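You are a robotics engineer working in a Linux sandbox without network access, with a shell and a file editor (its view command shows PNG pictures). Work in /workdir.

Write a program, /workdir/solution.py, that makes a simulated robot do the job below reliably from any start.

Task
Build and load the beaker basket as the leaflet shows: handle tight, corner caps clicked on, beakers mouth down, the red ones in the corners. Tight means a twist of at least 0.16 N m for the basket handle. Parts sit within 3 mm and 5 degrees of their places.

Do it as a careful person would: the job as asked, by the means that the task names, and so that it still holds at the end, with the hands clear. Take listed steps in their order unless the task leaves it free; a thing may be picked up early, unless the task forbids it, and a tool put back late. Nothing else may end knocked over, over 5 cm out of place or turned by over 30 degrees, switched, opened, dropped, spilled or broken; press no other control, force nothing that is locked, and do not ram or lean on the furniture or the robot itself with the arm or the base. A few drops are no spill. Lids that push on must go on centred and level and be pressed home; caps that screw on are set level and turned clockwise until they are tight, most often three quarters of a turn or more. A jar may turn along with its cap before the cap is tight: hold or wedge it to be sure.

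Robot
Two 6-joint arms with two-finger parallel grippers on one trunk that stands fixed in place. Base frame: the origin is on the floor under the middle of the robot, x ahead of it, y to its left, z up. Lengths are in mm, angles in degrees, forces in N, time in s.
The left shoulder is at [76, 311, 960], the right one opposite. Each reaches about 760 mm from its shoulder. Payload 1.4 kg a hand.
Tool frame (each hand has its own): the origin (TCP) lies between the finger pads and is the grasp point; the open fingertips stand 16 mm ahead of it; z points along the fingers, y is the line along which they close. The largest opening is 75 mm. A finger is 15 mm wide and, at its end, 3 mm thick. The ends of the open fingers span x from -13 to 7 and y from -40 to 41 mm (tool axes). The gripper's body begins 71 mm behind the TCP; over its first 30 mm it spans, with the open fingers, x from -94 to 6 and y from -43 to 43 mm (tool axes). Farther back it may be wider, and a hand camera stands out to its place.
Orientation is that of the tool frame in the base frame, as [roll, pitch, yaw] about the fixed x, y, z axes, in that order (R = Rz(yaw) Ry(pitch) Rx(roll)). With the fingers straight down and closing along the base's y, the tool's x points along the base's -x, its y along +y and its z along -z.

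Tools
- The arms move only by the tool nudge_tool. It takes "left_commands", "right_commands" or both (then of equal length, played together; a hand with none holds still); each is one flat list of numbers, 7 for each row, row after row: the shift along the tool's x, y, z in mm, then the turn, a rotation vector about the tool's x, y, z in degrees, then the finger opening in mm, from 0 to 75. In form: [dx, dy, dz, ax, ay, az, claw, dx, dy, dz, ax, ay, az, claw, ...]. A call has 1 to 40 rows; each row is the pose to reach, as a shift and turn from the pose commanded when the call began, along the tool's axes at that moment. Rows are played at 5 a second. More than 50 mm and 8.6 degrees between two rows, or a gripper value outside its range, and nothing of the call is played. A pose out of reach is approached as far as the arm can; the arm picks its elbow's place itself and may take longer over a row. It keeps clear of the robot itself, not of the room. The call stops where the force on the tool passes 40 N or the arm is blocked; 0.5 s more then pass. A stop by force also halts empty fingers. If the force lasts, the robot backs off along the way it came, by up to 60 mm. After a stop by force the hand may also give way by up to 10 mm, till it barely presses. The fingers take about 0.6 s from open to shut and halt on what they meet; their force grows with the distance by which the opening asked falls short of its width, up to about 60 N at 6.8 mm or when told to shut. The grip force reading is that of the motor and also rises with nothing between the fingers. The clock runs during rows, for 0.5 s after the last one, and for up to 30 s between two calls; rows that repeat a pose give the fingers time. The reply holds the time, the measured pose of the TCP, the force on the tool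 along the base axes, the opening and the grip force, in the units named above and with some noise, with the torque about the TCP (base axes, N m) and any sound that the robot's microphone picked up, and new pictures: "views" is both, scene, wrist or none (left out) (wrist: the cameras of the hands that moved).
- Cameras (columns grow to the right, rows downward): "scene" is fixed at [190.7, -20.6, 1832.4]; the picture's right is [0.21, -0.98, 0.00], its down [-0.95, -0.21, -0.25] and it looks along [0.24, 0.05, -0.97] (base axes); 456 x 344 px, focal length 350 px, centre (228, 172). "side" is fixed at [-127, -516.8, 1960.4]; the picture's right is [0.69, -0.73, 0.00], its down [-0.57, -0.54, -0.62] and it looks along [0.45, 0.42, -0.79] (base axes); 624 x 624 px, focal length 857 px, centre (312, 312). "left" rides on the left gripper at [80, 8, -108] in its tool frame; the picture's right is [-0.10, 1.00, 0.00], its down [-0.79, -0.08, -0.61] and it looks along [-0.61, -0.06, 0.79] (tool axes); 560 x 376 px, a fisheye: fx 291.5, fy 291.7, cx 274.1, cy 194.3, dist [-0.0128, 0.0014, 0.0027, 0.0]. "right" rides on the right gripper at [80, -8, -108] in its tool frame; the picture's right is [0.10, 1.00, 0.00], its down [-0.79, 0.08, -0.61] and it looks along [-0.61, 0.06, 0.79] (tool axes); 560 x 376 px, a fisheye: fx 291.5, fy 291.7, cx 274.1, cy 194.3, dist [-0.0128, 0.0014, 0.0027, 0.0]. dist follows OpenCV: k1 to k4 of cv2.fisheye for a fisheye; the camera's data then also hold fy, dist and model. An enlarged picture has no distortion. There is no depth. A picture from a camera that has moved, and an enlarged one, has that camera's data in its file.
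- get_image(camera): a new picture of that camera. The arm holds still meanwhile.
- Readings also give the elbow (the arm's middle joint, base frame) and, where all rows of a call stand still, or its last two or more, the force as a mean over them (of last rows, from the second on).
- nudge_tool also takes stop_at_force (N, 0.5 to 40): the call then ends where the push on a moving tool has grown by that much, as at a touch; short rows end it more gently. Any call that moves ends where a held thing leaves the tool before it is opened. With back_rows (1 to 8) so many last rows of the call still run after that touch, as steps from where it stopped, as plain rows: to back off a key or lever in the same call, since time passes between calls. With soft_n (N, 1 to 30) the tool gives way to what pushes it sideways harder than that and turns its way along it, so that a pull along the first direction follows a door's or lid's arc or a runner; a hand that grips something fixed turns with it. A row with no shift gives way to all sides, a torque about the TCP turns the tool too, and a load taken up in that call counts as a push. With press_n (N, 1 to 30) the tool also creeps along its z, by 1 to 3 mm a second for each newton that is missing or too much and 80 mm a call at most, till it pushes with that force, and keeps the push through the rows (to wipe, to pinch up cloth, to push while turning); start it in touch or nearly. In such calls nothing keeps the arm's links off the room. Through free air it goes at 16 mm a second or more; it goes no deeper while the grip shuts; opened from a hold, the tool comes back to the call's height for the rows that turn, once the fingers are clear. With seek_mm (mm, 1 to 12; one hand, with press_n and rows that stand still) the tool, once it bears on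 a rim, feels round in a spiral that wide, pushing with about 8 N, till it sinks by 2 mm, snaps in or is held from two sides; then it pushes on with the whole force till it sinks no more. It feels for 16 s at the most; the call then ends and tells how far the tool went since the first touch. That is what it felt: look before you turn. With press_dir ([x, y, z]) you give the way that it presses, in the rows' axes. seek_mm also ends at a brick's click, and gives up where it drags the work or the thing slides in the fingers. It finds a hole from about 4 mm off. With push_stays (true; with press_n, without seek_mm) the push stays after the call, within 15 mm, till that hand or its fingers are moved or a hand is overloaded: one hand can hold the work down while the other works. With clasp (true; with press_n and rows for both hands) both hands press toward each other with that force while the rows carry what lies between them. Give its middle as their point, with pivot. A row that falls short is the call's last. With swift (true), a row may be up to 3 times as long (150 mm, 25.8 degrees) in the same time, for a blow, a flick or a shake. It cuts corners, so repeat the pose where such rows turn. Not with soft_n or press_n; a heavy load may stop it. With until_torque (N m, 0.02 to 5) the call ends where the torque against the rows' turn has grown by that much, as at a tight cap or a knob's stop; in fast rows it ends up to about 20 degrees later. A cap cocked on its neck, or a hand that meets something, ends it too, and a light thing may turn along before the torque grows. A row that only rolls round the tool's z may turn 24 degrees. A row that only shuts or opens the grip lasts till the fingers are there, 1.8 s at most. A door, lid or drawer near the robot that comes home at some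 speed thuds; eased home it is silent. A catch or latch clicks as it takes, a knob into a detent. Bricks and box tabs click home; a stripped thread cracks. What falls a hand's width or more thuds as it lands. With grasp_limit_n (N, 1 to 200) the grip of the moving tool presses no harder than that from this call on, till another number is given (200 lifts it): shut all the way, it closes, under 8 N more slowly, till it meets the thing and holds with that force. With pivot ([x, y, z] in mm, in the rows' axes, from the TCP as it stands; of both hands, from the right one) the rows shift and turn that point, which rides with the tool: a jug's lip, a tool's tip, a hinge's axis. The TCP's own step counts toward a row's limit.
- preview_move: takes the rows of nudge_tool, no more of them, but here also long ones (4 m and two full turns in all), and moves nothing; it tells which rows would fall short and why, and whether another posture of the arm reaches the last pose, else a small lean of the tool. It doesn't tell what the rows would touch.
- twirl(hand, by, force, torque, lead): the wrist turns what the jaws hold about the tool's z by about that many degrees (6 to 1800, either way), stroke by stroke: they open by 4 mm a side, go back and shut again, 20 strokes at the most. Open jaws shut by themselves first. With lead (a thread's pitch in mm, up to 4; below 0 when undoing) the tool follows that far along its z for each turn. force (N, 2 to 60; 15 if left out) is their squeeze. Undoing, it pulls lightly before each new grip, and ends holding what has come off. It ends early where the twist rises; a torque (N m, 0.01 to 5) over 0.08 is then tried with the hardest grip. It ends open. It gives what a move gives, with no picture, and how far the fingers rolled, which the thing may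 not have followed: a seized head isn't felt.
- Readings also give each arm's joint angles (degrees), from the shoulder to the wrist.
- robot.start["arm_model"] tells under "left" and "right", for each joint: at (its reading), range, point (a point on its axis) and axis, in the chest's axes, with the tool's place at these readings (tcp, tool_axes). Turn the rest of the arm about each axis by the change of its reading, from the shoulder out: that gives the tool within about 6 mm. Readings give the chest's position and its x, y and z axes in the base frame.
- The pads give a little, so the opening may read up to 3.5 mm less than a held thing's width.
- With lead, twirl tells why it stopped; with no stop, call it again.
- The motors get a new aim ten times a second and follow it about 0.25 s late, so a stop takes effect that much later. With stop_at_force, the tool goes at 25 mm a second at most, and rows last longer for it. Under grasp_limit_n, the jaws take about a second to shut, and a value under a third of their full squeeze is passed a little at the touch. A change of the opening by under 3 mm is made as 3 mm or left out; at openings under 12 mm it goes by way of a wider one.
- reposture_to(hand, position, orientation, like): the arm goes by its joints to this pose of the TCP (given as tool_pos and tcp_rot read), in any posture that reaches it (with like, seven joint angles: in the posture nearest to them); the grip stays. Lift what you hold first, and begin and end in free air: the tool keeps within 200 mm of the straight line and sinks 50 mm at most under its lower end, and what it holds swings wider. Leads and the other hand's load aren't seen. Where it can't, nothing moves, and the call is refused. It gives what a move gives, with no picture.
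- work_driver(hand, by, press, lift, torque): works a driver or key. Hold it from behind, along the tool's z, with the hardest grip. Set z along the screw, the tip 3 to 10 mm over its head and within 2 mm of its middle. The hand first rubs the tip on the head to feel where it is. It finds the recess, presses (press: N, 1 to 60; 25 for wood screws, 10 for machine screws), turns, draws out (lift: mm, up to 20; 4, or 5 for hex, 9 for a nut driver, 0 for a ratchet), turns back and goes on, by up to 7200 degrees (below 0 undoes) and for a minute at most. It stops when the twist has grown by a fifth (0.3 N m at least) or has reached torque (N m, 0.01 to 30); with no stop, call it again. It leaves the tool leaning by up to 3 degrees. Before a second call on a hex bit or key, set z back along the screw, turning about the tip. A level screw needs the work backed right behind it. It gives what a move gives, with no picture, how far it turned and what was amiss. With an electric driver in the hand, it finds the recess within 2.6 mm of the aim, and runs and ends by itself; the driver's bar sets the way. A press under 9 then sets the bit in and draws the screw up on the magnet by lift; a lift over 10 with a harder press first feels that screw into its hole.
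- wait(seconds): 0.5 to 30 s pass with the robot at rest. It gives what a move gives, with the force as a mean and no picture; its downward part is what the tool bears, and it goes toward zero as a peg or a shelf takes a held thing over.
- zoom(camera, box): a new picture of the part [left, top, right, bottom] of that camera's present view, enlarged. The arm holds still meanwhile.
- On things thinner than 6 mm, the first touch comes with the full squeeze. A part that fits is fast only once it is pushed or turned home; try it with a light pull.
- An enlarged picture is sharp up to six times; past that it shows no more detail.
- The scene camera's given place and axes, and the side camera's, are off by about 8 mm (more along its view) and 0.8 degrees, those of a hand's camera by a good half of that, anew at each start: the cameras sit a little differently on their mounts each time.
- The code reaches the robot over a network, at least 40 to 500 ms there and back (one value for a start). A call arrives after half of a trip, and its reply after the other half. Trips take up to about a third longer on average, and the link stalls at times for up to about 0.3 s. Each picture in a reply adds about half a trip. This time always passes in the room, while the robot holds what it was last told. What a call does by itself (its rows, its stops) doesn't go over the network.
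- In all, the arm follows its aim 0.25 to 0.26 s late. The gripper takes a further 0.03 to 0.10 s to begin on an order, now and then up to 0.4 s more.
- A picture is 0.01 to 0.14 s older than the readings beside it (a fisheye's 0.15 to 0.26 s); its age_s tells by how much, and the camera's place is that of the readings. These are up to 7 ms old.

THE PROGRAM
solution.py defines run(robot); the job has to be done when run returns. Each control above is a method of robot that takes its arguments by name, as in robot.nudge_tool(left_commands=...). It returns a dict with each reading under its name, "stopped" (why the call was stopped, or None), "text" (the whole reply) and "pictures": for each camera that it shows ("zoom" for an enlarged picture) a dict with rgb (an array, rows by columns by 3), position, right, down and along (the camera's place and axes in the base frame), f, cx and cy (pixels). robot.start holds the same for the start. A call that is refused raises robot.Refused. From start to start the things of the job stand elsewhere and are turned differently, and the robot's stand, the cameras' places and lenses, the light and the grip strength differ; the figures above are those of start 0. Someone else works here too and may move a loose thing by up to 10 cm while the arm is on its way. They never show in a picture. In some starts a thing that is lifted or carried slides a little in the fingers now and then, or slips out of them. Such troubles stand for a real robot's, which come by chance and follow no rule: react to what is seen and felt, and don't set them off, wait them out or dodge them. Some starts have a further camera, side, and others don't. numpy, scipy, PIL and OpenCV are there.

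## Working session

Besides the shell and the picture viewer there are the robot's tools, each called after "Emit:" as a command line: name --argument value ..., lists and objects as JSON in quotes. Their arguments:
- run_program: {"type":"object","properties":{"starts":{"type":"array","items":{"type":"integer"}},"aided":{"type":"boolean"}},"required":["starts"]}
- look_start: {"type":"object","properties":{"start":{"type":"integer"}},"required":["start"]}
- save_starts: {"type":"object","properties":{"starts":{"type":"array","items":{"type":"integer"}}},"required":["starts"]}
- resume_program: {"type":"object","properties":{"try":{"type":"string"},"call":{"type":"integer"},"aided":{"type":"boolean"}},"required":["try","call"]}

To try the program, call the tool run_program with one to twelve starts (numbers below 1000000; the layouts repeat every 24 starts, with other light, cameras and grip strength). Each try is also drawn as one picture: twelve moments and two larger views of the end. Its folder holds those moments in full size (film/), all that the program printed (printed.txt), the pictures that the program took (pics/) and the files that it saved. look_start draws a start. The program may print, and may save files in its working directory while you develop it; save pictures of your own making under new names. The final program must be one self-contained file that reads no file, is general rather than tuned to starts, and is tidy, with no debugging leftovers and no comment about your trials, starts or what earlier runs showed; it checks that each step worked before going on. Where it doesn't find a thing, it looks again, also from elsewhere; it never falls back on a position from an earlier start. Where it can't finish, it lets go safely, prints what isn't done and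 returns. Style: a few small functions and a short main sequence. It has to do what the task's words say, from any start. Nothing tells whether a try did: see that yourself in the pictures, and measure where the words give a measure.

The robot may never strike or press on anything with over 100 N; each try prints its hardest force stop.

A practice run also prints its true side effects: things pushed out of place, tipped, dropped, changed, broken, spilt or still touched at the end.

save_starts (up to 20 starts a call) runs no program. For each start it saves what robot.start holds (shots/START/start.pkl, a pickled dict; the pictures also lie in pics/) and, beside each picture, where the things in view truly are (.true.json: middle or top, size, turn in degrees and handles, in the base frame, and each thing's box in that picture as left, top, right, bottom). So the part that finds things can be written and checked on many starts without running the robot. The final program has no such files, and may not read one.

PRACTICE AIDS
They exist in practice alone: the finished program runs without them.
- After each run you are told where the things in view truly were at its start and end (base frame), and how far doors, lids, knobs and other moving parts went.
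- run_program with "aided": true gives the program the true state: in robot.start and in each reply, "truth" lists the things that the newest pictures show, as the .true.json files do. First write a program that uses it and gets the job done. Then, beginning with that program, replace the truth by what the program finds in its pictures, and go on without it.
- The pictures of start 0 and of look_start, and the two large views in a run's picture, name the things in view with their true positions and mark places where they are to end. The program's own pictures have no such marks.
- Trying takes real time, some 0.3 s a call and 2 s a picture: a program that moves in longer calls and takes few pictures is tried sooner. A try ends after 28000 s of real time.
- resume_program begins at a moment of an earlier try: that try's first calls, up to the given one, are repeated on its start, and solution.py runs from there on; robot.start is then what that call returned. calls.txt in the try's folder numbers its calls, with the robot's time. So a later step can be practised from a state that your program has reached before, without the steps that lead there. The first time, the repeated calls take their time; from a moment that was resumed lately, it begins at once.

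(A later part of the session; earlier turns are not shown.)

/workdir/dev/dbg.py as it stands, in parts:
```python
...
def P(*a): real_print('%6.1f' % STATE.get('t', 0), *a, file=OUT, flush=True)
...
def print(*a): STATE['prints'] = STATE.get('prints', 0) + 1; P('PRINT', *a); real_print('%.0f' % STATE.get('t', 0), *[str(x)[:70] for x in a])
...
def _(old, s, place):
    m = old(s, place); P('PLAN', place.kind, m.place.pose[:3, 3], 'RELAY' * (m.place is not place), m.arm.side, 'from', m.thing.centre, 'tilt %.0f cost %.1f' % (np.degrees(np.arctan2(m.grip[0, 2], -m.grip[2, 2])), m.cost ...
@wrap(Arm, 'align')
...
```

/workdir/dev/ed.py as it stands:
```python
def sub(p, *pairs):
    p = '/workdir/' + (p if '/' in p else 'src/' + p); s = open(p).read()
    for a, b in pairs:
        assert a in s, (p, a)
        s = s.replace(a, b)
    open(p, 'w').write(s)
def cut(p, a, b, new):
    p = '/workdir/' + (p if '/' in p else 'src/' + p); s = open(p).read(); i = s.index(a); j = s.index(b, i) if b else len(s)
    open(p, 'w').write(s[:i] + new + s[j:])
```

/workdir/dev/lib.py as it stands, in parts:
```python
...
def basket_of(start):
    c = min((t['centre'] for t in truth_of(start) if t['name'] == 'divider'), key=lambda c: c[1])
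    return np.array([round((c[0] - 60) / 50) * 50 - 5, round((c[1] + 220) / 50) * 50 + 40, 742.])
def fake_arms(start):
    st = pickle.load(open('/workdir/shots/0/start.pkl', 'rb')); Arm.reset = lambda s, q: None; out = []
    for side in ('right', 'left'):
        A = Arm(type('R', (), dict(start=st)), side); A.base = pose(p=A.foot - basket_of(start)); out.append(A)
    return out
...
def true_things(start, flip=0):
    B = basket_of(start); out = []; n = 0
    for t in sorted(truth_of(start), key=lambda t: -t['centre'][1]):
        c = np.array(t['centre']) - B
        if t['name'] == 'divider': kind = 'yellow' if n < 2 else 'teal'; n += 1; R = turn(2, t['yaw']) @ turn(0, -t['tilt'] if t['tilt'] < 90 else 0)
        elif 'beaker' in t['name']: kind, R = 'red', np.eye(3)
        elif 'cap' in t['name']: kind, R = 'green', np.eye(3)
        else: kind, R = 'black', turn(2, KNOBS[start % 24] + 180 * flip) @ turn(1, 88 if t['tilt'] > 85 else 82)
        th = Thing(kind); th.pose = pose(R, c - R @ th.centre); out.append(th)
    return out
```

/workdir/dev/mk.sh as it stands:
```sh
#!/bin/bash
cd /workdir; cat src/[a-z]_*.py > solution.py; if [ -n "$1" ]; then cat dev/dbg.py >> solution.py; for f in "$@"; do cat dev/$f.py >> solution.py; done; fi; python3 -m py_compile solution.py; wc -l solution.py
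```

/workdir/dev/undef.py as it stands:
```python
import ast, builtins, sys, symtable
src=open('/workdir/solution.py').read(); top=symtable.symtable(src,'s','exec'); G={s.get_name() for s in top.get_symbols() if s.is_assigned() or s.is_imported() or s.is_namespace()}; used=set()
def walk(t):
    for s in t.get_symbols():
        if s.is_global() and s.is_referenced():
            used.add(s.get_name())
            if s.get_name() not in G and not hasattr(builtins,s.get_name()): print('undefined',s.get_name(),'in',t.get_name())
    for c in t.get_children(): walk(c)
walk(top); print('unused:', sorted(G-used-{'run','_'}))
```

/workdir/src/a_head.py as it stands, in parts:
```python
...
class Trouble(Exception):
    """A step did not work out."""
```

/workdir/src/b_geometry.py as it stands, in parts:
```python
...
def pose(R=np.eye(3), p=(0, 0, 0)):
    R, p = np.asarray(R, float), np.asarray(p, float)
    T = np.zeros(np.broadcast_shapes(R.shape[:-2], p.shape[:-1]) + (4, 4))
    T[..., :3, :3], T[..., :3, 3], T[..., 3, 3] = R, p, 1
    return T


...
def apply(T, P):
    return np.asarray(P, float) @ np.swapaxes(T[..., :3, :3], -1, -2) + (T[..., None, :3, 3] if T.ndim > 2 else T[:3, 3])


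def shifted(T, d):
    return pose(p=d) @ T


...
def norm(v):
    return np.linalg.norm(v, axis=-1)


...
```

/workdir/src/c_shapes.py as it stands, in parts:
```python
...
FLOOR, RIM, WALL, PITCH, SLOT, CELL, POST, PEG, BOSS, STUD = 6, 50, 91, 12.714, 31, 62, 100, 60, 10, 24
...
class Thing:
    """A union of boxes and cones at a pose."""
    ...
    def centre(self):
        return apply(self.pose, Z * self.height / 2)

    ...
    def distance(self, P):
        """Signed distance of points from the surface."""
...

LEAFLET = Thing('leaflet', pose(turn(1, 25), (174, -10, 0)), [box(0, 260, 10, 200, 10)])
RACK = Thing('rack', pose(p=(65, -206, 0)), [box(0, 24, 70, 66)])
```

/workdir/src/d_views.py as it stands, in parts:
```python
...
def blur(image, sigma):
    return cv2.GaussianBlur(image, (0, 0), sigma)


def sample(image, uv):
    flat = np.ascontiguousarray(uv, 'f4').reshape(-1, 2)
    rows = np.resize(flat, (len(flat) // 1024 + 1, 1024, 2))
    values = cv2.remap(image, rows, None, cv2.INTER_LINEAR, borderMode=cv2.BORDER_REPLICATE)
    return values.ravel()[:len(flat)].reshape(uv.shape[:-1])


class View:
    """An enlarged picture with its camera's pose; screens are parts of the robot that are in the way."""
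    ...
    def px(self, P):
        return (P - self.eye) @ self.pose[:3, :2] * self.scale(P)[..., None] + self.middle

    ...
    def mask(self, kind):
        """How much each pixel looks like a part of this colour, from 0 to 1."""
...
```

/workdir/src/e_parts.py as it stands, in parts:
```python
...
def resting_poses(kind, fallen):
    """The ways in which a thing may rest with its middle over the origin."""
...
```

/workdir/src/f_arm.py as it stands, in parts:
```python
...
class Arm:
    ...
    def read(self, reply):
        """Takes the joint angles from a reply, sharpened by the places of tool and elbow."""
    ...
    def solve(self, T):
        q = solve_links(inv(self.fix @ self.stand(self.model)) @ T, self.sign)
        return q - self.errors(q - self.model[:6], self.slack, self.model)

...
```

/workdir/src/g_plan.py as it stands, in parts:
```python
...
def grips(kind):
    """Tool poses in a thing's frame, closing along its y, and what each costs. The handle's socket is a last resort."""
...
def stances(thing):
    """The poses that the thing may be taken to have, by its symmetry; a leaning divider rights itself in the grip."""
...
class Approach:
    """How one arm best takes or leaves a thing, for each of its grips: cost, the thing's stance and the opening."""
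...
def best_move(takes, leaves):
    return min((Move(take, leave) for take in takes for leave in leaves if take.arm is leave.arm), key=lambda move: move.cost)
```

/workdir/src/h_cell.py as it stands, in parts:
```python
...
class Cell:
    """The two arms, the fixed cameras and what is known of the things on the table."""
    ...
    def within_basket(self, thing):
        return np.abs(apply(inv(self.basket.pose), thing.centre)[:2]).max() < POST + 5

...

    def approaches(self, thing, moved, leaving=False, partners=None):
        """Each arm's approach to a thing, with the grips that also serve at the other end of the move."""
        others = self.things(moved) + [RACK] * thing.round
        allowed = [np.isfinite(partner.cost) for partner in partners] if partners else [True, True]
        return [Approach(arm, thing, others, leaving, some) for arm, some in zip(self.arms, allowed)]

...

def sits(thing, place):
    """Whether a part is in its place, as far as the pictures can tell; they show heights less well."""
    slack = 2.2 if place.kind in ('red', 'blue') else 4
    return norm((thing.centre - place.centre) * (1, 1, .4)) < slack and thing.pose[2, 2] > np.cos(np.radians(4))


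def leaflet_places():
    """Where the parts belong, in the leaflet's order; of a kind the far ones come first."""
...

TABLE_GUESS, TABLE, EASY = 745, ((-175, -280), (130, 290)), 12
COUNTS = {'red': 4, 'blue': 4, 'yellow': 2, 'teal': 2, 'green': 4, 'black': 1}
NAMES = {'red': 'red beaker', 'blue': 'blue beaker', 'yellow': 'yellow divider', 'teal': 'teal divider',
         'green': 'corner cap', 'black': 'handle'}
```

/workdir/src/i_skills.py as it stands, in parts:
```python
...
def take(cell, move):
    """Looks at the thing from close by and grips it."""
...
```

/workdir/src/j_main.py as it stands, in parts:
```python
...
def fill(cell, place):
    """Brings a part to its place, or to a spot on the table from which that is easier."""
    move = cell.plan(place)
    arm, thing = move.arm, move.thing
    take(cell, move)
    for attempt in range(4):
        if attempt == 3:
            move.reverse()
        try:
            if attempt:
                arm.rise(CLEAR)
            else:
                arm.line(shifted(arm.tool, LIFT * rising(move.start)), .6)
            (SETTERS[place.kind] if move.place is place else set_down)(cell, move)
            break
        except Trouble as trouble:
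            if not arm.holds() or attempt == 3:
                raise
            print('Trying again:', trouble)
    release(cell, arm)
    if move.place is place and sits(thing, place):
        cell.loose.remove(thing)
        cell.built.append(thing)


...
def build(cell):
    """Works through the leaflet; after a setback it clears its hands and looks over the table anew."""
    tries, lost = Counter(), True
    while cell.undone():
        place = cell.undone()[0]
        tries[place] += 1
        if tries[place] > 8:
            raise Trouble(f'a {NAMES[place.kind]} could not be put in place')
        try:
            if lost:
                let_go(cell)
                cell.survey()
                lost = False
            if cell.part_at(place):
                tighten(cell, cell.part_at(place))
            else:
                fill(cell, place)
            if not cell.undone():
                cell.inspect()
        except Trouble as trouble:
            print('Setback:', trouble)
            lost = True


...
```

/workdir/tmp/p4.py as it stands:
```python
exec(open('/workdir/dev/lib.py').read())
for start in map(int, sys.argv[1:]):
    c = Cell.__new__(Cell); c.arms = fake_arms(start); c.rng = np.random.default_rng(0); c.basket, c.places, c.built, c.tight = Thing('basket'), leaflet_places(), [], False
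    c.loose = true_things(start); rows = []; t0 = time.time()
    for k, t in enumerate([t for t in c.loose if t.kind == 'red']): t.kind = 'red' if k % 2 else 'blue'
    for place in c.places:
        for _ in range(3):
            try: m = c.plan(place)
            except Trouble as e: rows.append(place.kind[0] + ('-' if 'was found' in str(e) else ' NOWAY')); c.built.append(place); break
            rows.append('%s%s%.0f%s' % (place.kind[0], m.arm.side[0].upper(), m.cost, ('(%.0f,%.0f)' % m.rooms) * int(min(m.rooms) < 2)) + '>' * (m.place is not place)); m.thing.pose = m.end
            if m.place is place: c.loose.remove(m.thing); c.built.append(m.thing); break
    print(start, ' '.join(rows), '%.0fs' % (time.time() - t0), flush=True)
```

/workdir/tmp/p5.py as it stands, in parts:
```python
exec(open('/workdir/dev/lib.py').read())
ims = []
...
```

View /workdir/tmp/a.png

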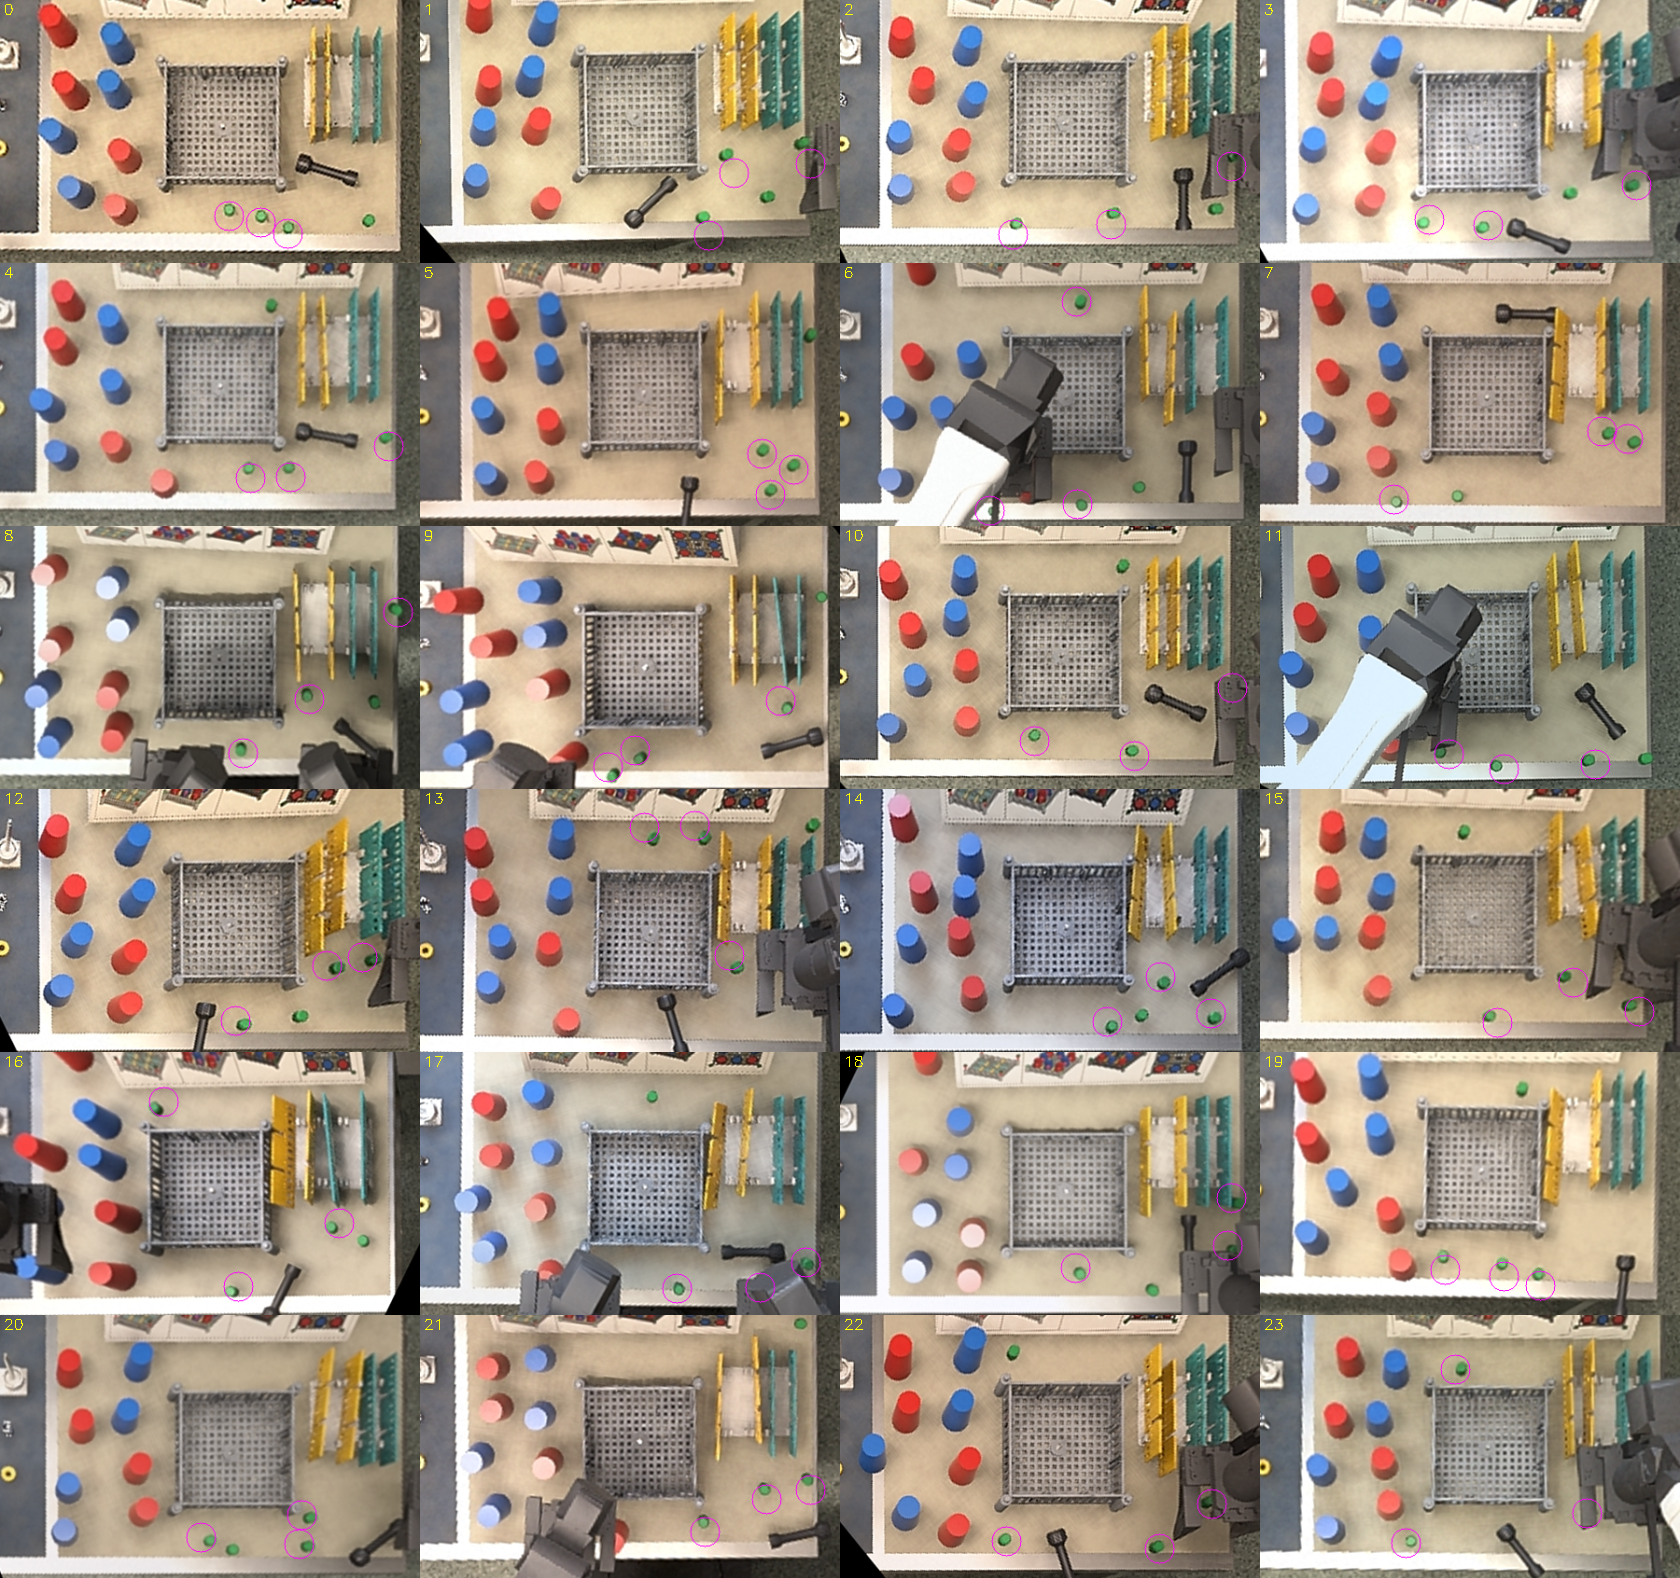

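```bash
cd /workdir && cat > tmp/p6.py <<'EOF'
exec(open('/workdir/dev/lib.py').read())
out = {}
for s in range(24):
    B = basket_of(s); caps = [t.centre for t in true_things(s) if t.kind == 'green']; found = []
    for s2 in (s, s + 24):
        if s2 >= 40: continue
        st = pickle.load(open(f'/workdir/shots/{s2}/start.pkl', 'rb'))
        for cam in ('scene', 'side'):
            v = View(st['pictures'][cam]); v.pose = shifted(v.told, -B)
            g = np.stack([*np.mgrid[-220:230, -340:380], np.full((450, 720), 11.)], -1)
            m = blur(sample(v.mask('green'), v.px(g)), 4); P = g[(m == cv2.dilate(m, np.ones((25, 25)))) & (m > .3)]
            d = np.array([min(P - c, key=norm) for c in caps if len(P)]).reshape(-1, 3); d = d[norm(d) < 35]
            if len(d): found += [p for p in P - np.median(d, 0) if min(norm(p - c) for c in caps) > 22 and p[0] < 176]
    F = np.array(found).reshape(-1, 3)
    if len(caps) < 4 and len(F):
        k = (norm(F[:, None] - F) < 15).sum(1).argmax(); out[s] = F[norm(F - F[k]) < 15].mean(0)[:2].round().tolist()
    print(s, len(caps), len(F), out.get(s), end=' | ')
json.dump(out, open('/workdir/dev/caps.json', 'w'))
EOF
python3 tmp/p6.py; cat > tmp/e.py <<'EOF'
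exec(open('/workdir/dev/ed.py').read())
sub('dev/lib.py', ("out.append(th)\n    return out", "out.append(th)\n    extra = json.load(open('/workdir/dev/caps.json')).get(str(start % 24))\n    return out + ([Thing('green', pose(p=extra + [0]))] if extra else [])"))
EOF
python3 tmp/e.py; cat > tmp/p7.py <<'EOF'
exec(open('/workdir/dev/lib.py').read())
places = leaflet_places()
for s in range(24):
    arms = fake_arms(s); TT = true_things(s)
    for t in TT:
        if t.kind in ('green', 'red', 'black'):
            row = []
            for others in ([o for o in TT if o is not t], [o for o in TT if o is not t and o.round and (o.kind != 'black' or t.kind == 'black')] + places[:4 + (t.kind != 'black')]):
                A = [Approach(a, t, others + [Thing('basket'), LEAFLET, RACK], False, True) for a in arms]; a = min(A, key=lambda a: (a.cost + grips(t.kind)[1]).min()); k = (a.cost + grips(t.kind)[1]).argmin(); T = a.stances[a.stance[k]] @ grips(t.kind)[0][k]
                row.append((a.cost[k] + grips(t.kind)[1][k], a.arm.side[0], a.room[k], np.degrees(np.arccos(-T[2, 2])), str(a.arm.solve(T).round())))
            if max(r[0] for r in row) > 5.5: print(s, t.kind, t.centre[:2], *['| %.1f %s room %.1f tilt %.0f %s' % r for r in row])
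EOF
python3 tmp/p7.py
```

```text
0 3 3 [-157.0, -251.0] | 1 3 6 [-140.0, -228.0] | 2 3 4 [-146.0, -262.0] | 3 3 6 [-98.0, -161.0] | 4 3 4 [142.0, -87.0] | 5 3 4 [100.0, -290.0] | 6 3 3 [-153.0, -126.0] | 7 3 4 [-164.0, 48.0] | 8 3 6 [-78.0, -266.0] | 9 3 3 [119.0, -300.0] | 10 3 4 [156.0, -109.0] | 11 3 4 [-175.0, -295.0] | 12 3 4 [-155.0, -118.0] | 13 3 0 None | 14 3 4 [-150.0, -131.0] | 15 3 5 [147.0, 17.0] | 16 3 2 [-86.0, -254.0] | 17 3 2 [154.0, -14.0] | 18 3 8 [-168.0, -147.0] | 19 3 2 [148.0, -74.0] | 20 3 2 [-168.0, -4.0] | 21 3 3 [62.0, -177.0] | 22 3 2 [164.0, 76.0] | 23 3 1 [-65.0, -292.0] | 4 green [142. -87.] | 13.0 r room 0.4 tilt 35 [25. 75. 36. 33. 99. 13.] | 5.6 r room 4.3 tilt 35 [24. 74. 40. 30. 92.  3.]
6 green [164. -25.] | 6.3 l room 1.9 tilt 50 [26. 70. 56.  3. 95.  4.] | inf r room -9.0 tilt 70 [ 22. 100.  -0. 135.  69.   8.]
7 black [141. -67.] | inf r room -9.0 tilt 177 [  25.  126.   -0. -139.   87.   65.] | 30.3 r room 1.8 tilt 40 [ 17.  75.  38.  38.  61. -53.]
10 green [ 156. -109.] | 6.3 r room 7.1 tilt 45 [ 28.  77.  36.  32. 122.  38.] | 4.4 r room 4.4 tilt 40 [23. 69. 50. 20. 98. 10.]
13 green [164.  -4.] | 4.5 r room 3.6 tilt 45 [23. 68. 56. 10. 99. 10.] | 34.9 r room -1.5 tilt 45 [ 17.  73.  46.  20.  67. -25.]
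13 green [167. -91.] | 24.0 r room -0.4 tilt 35 [ 17.  73.  40.  33. 105.  22.] | 8.8 r room 0.8 tilt 35 [14. 70. 48. 26. 93.  4.]
17 green [154. -14.] | 4.3 l room 4.3 tilt 45 [26. 69. 54. 11. 94.  4.] | inf r room -9.0 tilt 70 [ 23. 100.  -0. 135.  68.   8.]
21 green [  62. -177.] | inf r room -9.0 tilt 70 [ 15. 102.  -0. 133.  76.   5.] | inf r room -9.0 tilt 70 [ 15. 102.  -0. 133.  76.   5.]
```

```bash
cd /workdir && python3 - <<'EOF'
import json
d=json.load(open('/workdir/dev/caps.json')); d['21']=[190,-285]; d['13']=[180,-285]; json.dump(d,open('/workdir/dev/caps.json','w'))
exec(open('/workdir/dev/ed.py').read())
sub('c_shapes.py', ("(174, -10, 0)", "(185, -10, 0)"))
cut('h_cell.py', "    def approaches", "def sits", '''    def approaches(self, thing, moved, leaving=False, partners=None, more=()):
        """Each arm's approach to a thing, with the grips that also serve at the other end of the move."""
        others = [*self.things(moved), *more] + [RACK] * thing.round
        allowed = [np.isfinite(partner.cost) for partner in partners] if partners else [True, True]
        return [Approach(arm, thing, others, leaving, some) for arm, some in zip(self.arms, allowed)]

    def free_spots(self, thing, count):
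        """The thing at rest in places on the table that have room around them."""
        others, ways, spots = self.things(thing) + [RACK], next(resting_poses(thing.kind, False)), []
        for _ in range(100 * count):
            spot = Thing(thing.kind, shifted(self.rng.permutation(ways)[0], np.r_[self.rng.uniform(*TABLE), 0]))
            skin = apply(spot.pose, spot.skin())
            if (np.clip(skin[:, :2], *TABLE) == skin[:, :2]).all():
                spots.append((min(other.distance(skin).min() for other in others), spot))
        spots = sorted(spots, key=lambda spot: -min(spot[0], 28))[:count]
        return [spot for room, spot in spots if room > 10]

    def relays(self, thing, place):
        """Moves of a thing to spots on the table, each with what it costs to get on to the place that way."""
        takes, leaves = self.approaches(thing, thing), self.approaches(place, thing, True)
        for spot in self.free_spots(thing, 50 if thing.kind == 'black' else 10):
            move = best_move(takes, self.approaches(spot, thing, True, takes))
            if np.isfinite(move.cost):
                onward = best_move(self.approaches(spot, thing, False, leaves), leaves).cost
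                move.cost = 4 + .5 * move.cost + min(onward, 60 + spot.centre[0] / 10)
                yield move

    def early_moves(self):
        """Moves that fetch a cap from behind the basket before the dividers and the handle bar the way."""
        for cap in self.loose:
            if cap.kind == 'green' and cap.centre[0] > POST:
                now, later = [min(take.cost.min() for take in self.approaches(cap, cap, more=more)) for more in ([], self.places[:5])]
                if later > max(now + 2, 6):
                    return list(self.relays(cap, self.places[5]))
        return []

    def plan(self, place):
        """The best way to bring a loose thing to a place, or else a move that makes the work easier."""
        things = [thing for thing in self.loose if thing.kind == place.kind]
        things = [thing for thing in things if self.within_basket(thing)] or things
        if not things:
            raise Trouble(f'no {NAMES[place.kind]} was found')
        moves = self.early_moves()
        if not moves:
            takes = [take for thing in things for take in self.approaches(thing, thing)]
            moves = [best_move(takes, self.approaches(place, things[0] if len(things) == 1 else None, True))]
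            if moves[0].cost > EASY and place.round:
                moves += self.relays(min(takes, key=lambda take: take.cost.min()).thing, place)
        move = min(moves, key=lambda move: move.cost)
        if not np.isfinite(move.cost):
            raise Trouble(f'no way to bring a {NAMES[place.kind]} to its place')
        return move


''')
sub('h_cell.py', ("(130, 290)), 12", "(90, 290)), 12"))
sub('j_main.py', ("tries[place] > 8", "tries[place] > 10"))
sub('tmp/p4.py', ("(place.kind[0], m.arm", "(m.thing.kind[0], m.arm"), ("range(3)", "range(4)"))
sub('dev/dbg.py', ("P('PLAN', place.kind,", "P('PLAN', m.thing.kind,"))
EOF
(timeout 570 python3 tmp/p4.py $(seq 0 11) > tmp/o1.txt &  timeout 570 python3 tmp/p4.py $(seq 12 23) > tmp/o2.txt; wait); cat tmp/o1.txt tmp/o2.txt
```

```text
0 yR4 yR3 tR7 tR3 bL9 gR5 gL4 gR2 gL3 rL5 bL5 rL4 bR5 bL4 rL4 bL5 rL4 14s
1 yR4 yR3 tR7 tR3 bR5 gR5 gL4 gR2 gR5 rL5 bL5 rL4 bR5 bL4 rL5 bL4 rL5 11s
2 yR3 yR2 tR5 tR3 bR5 gR4 gL5 gR2 gR4 rR5 bL7(13,2) rL4 bL6 bL5 rL4 bL5 rL4 10s
3 yR2 yR4 tR3 tR2 bL6 gR3 gL4 gR2 gR3 rR5 bR4 rL4 bR4 bL4 rL4 bL4 rL4 15s
4 yR4 yR3 tR7 tR3 bL9 gR5 gL5 gR2 gR9 rR5 bL5 rL4 bL5 bL4 rL4 bL4 rL5 17s
5 yR2 yR2 tR4 tR3 bR9(2,25) gR4 gL6 gR2 gR8 rR5 bR5 rL5 bR4 bL4 rL5 bL4 rL5 10s
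6 gL12> yR5 yR3 tR7 tR3 bR6 gR5 gL4 gR3 gL3 rR5 bL5 rL4 bL5 bL4 rL4 bL4 rL7 17s
7 yR4 yR6 tR7 tR3 bR25(2,25)> bR5 gR5 gL4 gR2 gR5 rL5 bL5 rL4 bR5 bL4 rL4 bL5 rL5 20s
8 yR3 yR2 tR4 tR3 bR6 gR4 gL3 gR2 gR4 rL4 bL4 rL4 bL4 bL4 rL4 bL4 rL4 13s
9 yR4 yR3 tR7 tR3 bR4 gR5 gL4 gR2 gR5 rR5 bL5 rL4 bL5 bL4 rL4 bL5 rL4 14s
10 gR13> yR4 yR3 tR7 tR3 bL9 gR5 gL4 gR2 gL3 rR5 bL5 rL4 bL5 bL4 rL4 bL4 rL5 17s
11 yR3 yR2 tR5 tR3 bR6 gR4 gL5 gR2 gR4 rR4 bL7(13,2) rL5 bR5 bL4 rL4 bL4 rL5 10s
12 yR2 yR2 tR4 tR3 bR10> bR4 gR4 gL5 gR2 gR3 rR4 bR5 rL5 bL9(13,1) bL4 rL4 bL5 rL4 25s
13 gR11> gR12> yR3 yR5 tR4 tR3 bL12> bR5 gR4 gR6 gR2 gR3 rR4 bR6 rL5 bR5 bL5 rL4 bL6 rL4 35s
14 yR3 yR6(2,24) tR5 tR3 bR5 gR4 gL5 gR2 gR4 rR4 bL7(13,2) rL4 bR6 bL4 rL4 bL5 rL5 12s
15 yR2 yR2 tR3 tR2 bR5 gR3 gL5 gR2 gR6 rR5 bR4 rL4 bR4 bL4 rL4 bL4 rL4 19s
16 yR4 yR5 tR7 tR3 bR5 gR5 gL4 gR2 gL6 rL5 bL5 rL4 bR5 bL4 rL4 bL5 rL8 15s
17 gL12> yR4 yR6 tR7 tR3 bR6 gR5 gL4 gR2 gL2 rR5 bL5 rL4 bL5 bL4 rL4 bL5 rL5 17s
18 yR2 yR2 tR3 tR3 bR6 gR3 gR4 gR2 gR3 rR4 bR4 rR4 bR4 bL4 rL5 bL4 rL6 13s
19 yR2 yR5 tR4 tR3 bR4 gR4 gL5 gR2 gR5 rR4 bR5 rL5 bR5 bL5 rL4 bL5 rL4 18s
20 yR3 yR2 tR5 tR3 bR5 gR4 gL5 gR2 gR4 rR4 bL7(13,2) rL4 bR6 bL5 rL4 bL5 rL4 13s
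21 yR3 yR3 tR4 tR3 bR4 gR4 gL4 gR2 gR4 rR4 bL4 rL4 bL4 bL4 rL3 bL4 rL4 12s
22 yR3 yR2 tR5 tR3 bR10> bR4 gR4 gL5 gR2 gL7 rL6 bR6 rL4 bR5 bL4 rL5 bL4 rL5 25s
23 yR2 yR2 tR3 tR3 bL9 gR3 gR4 gR2 gR6 rR4 bR4 rR4 bR5 bL4 rL5 bL4 rL5 19s
```

```bash
cd /workdir && df -h /workdir | tail -1; du -sh runs; du -sh runs/020_start5 runs/020_start5/*; dev/mk.sh x1; python3 dev/undef.py
```

```text
/dev/vda        252G  6.0G   76G   8% /
4.2G	runs
609M	runs/020_start5
1701 solution.py
unused: ['VIEWS', 'restore']
```

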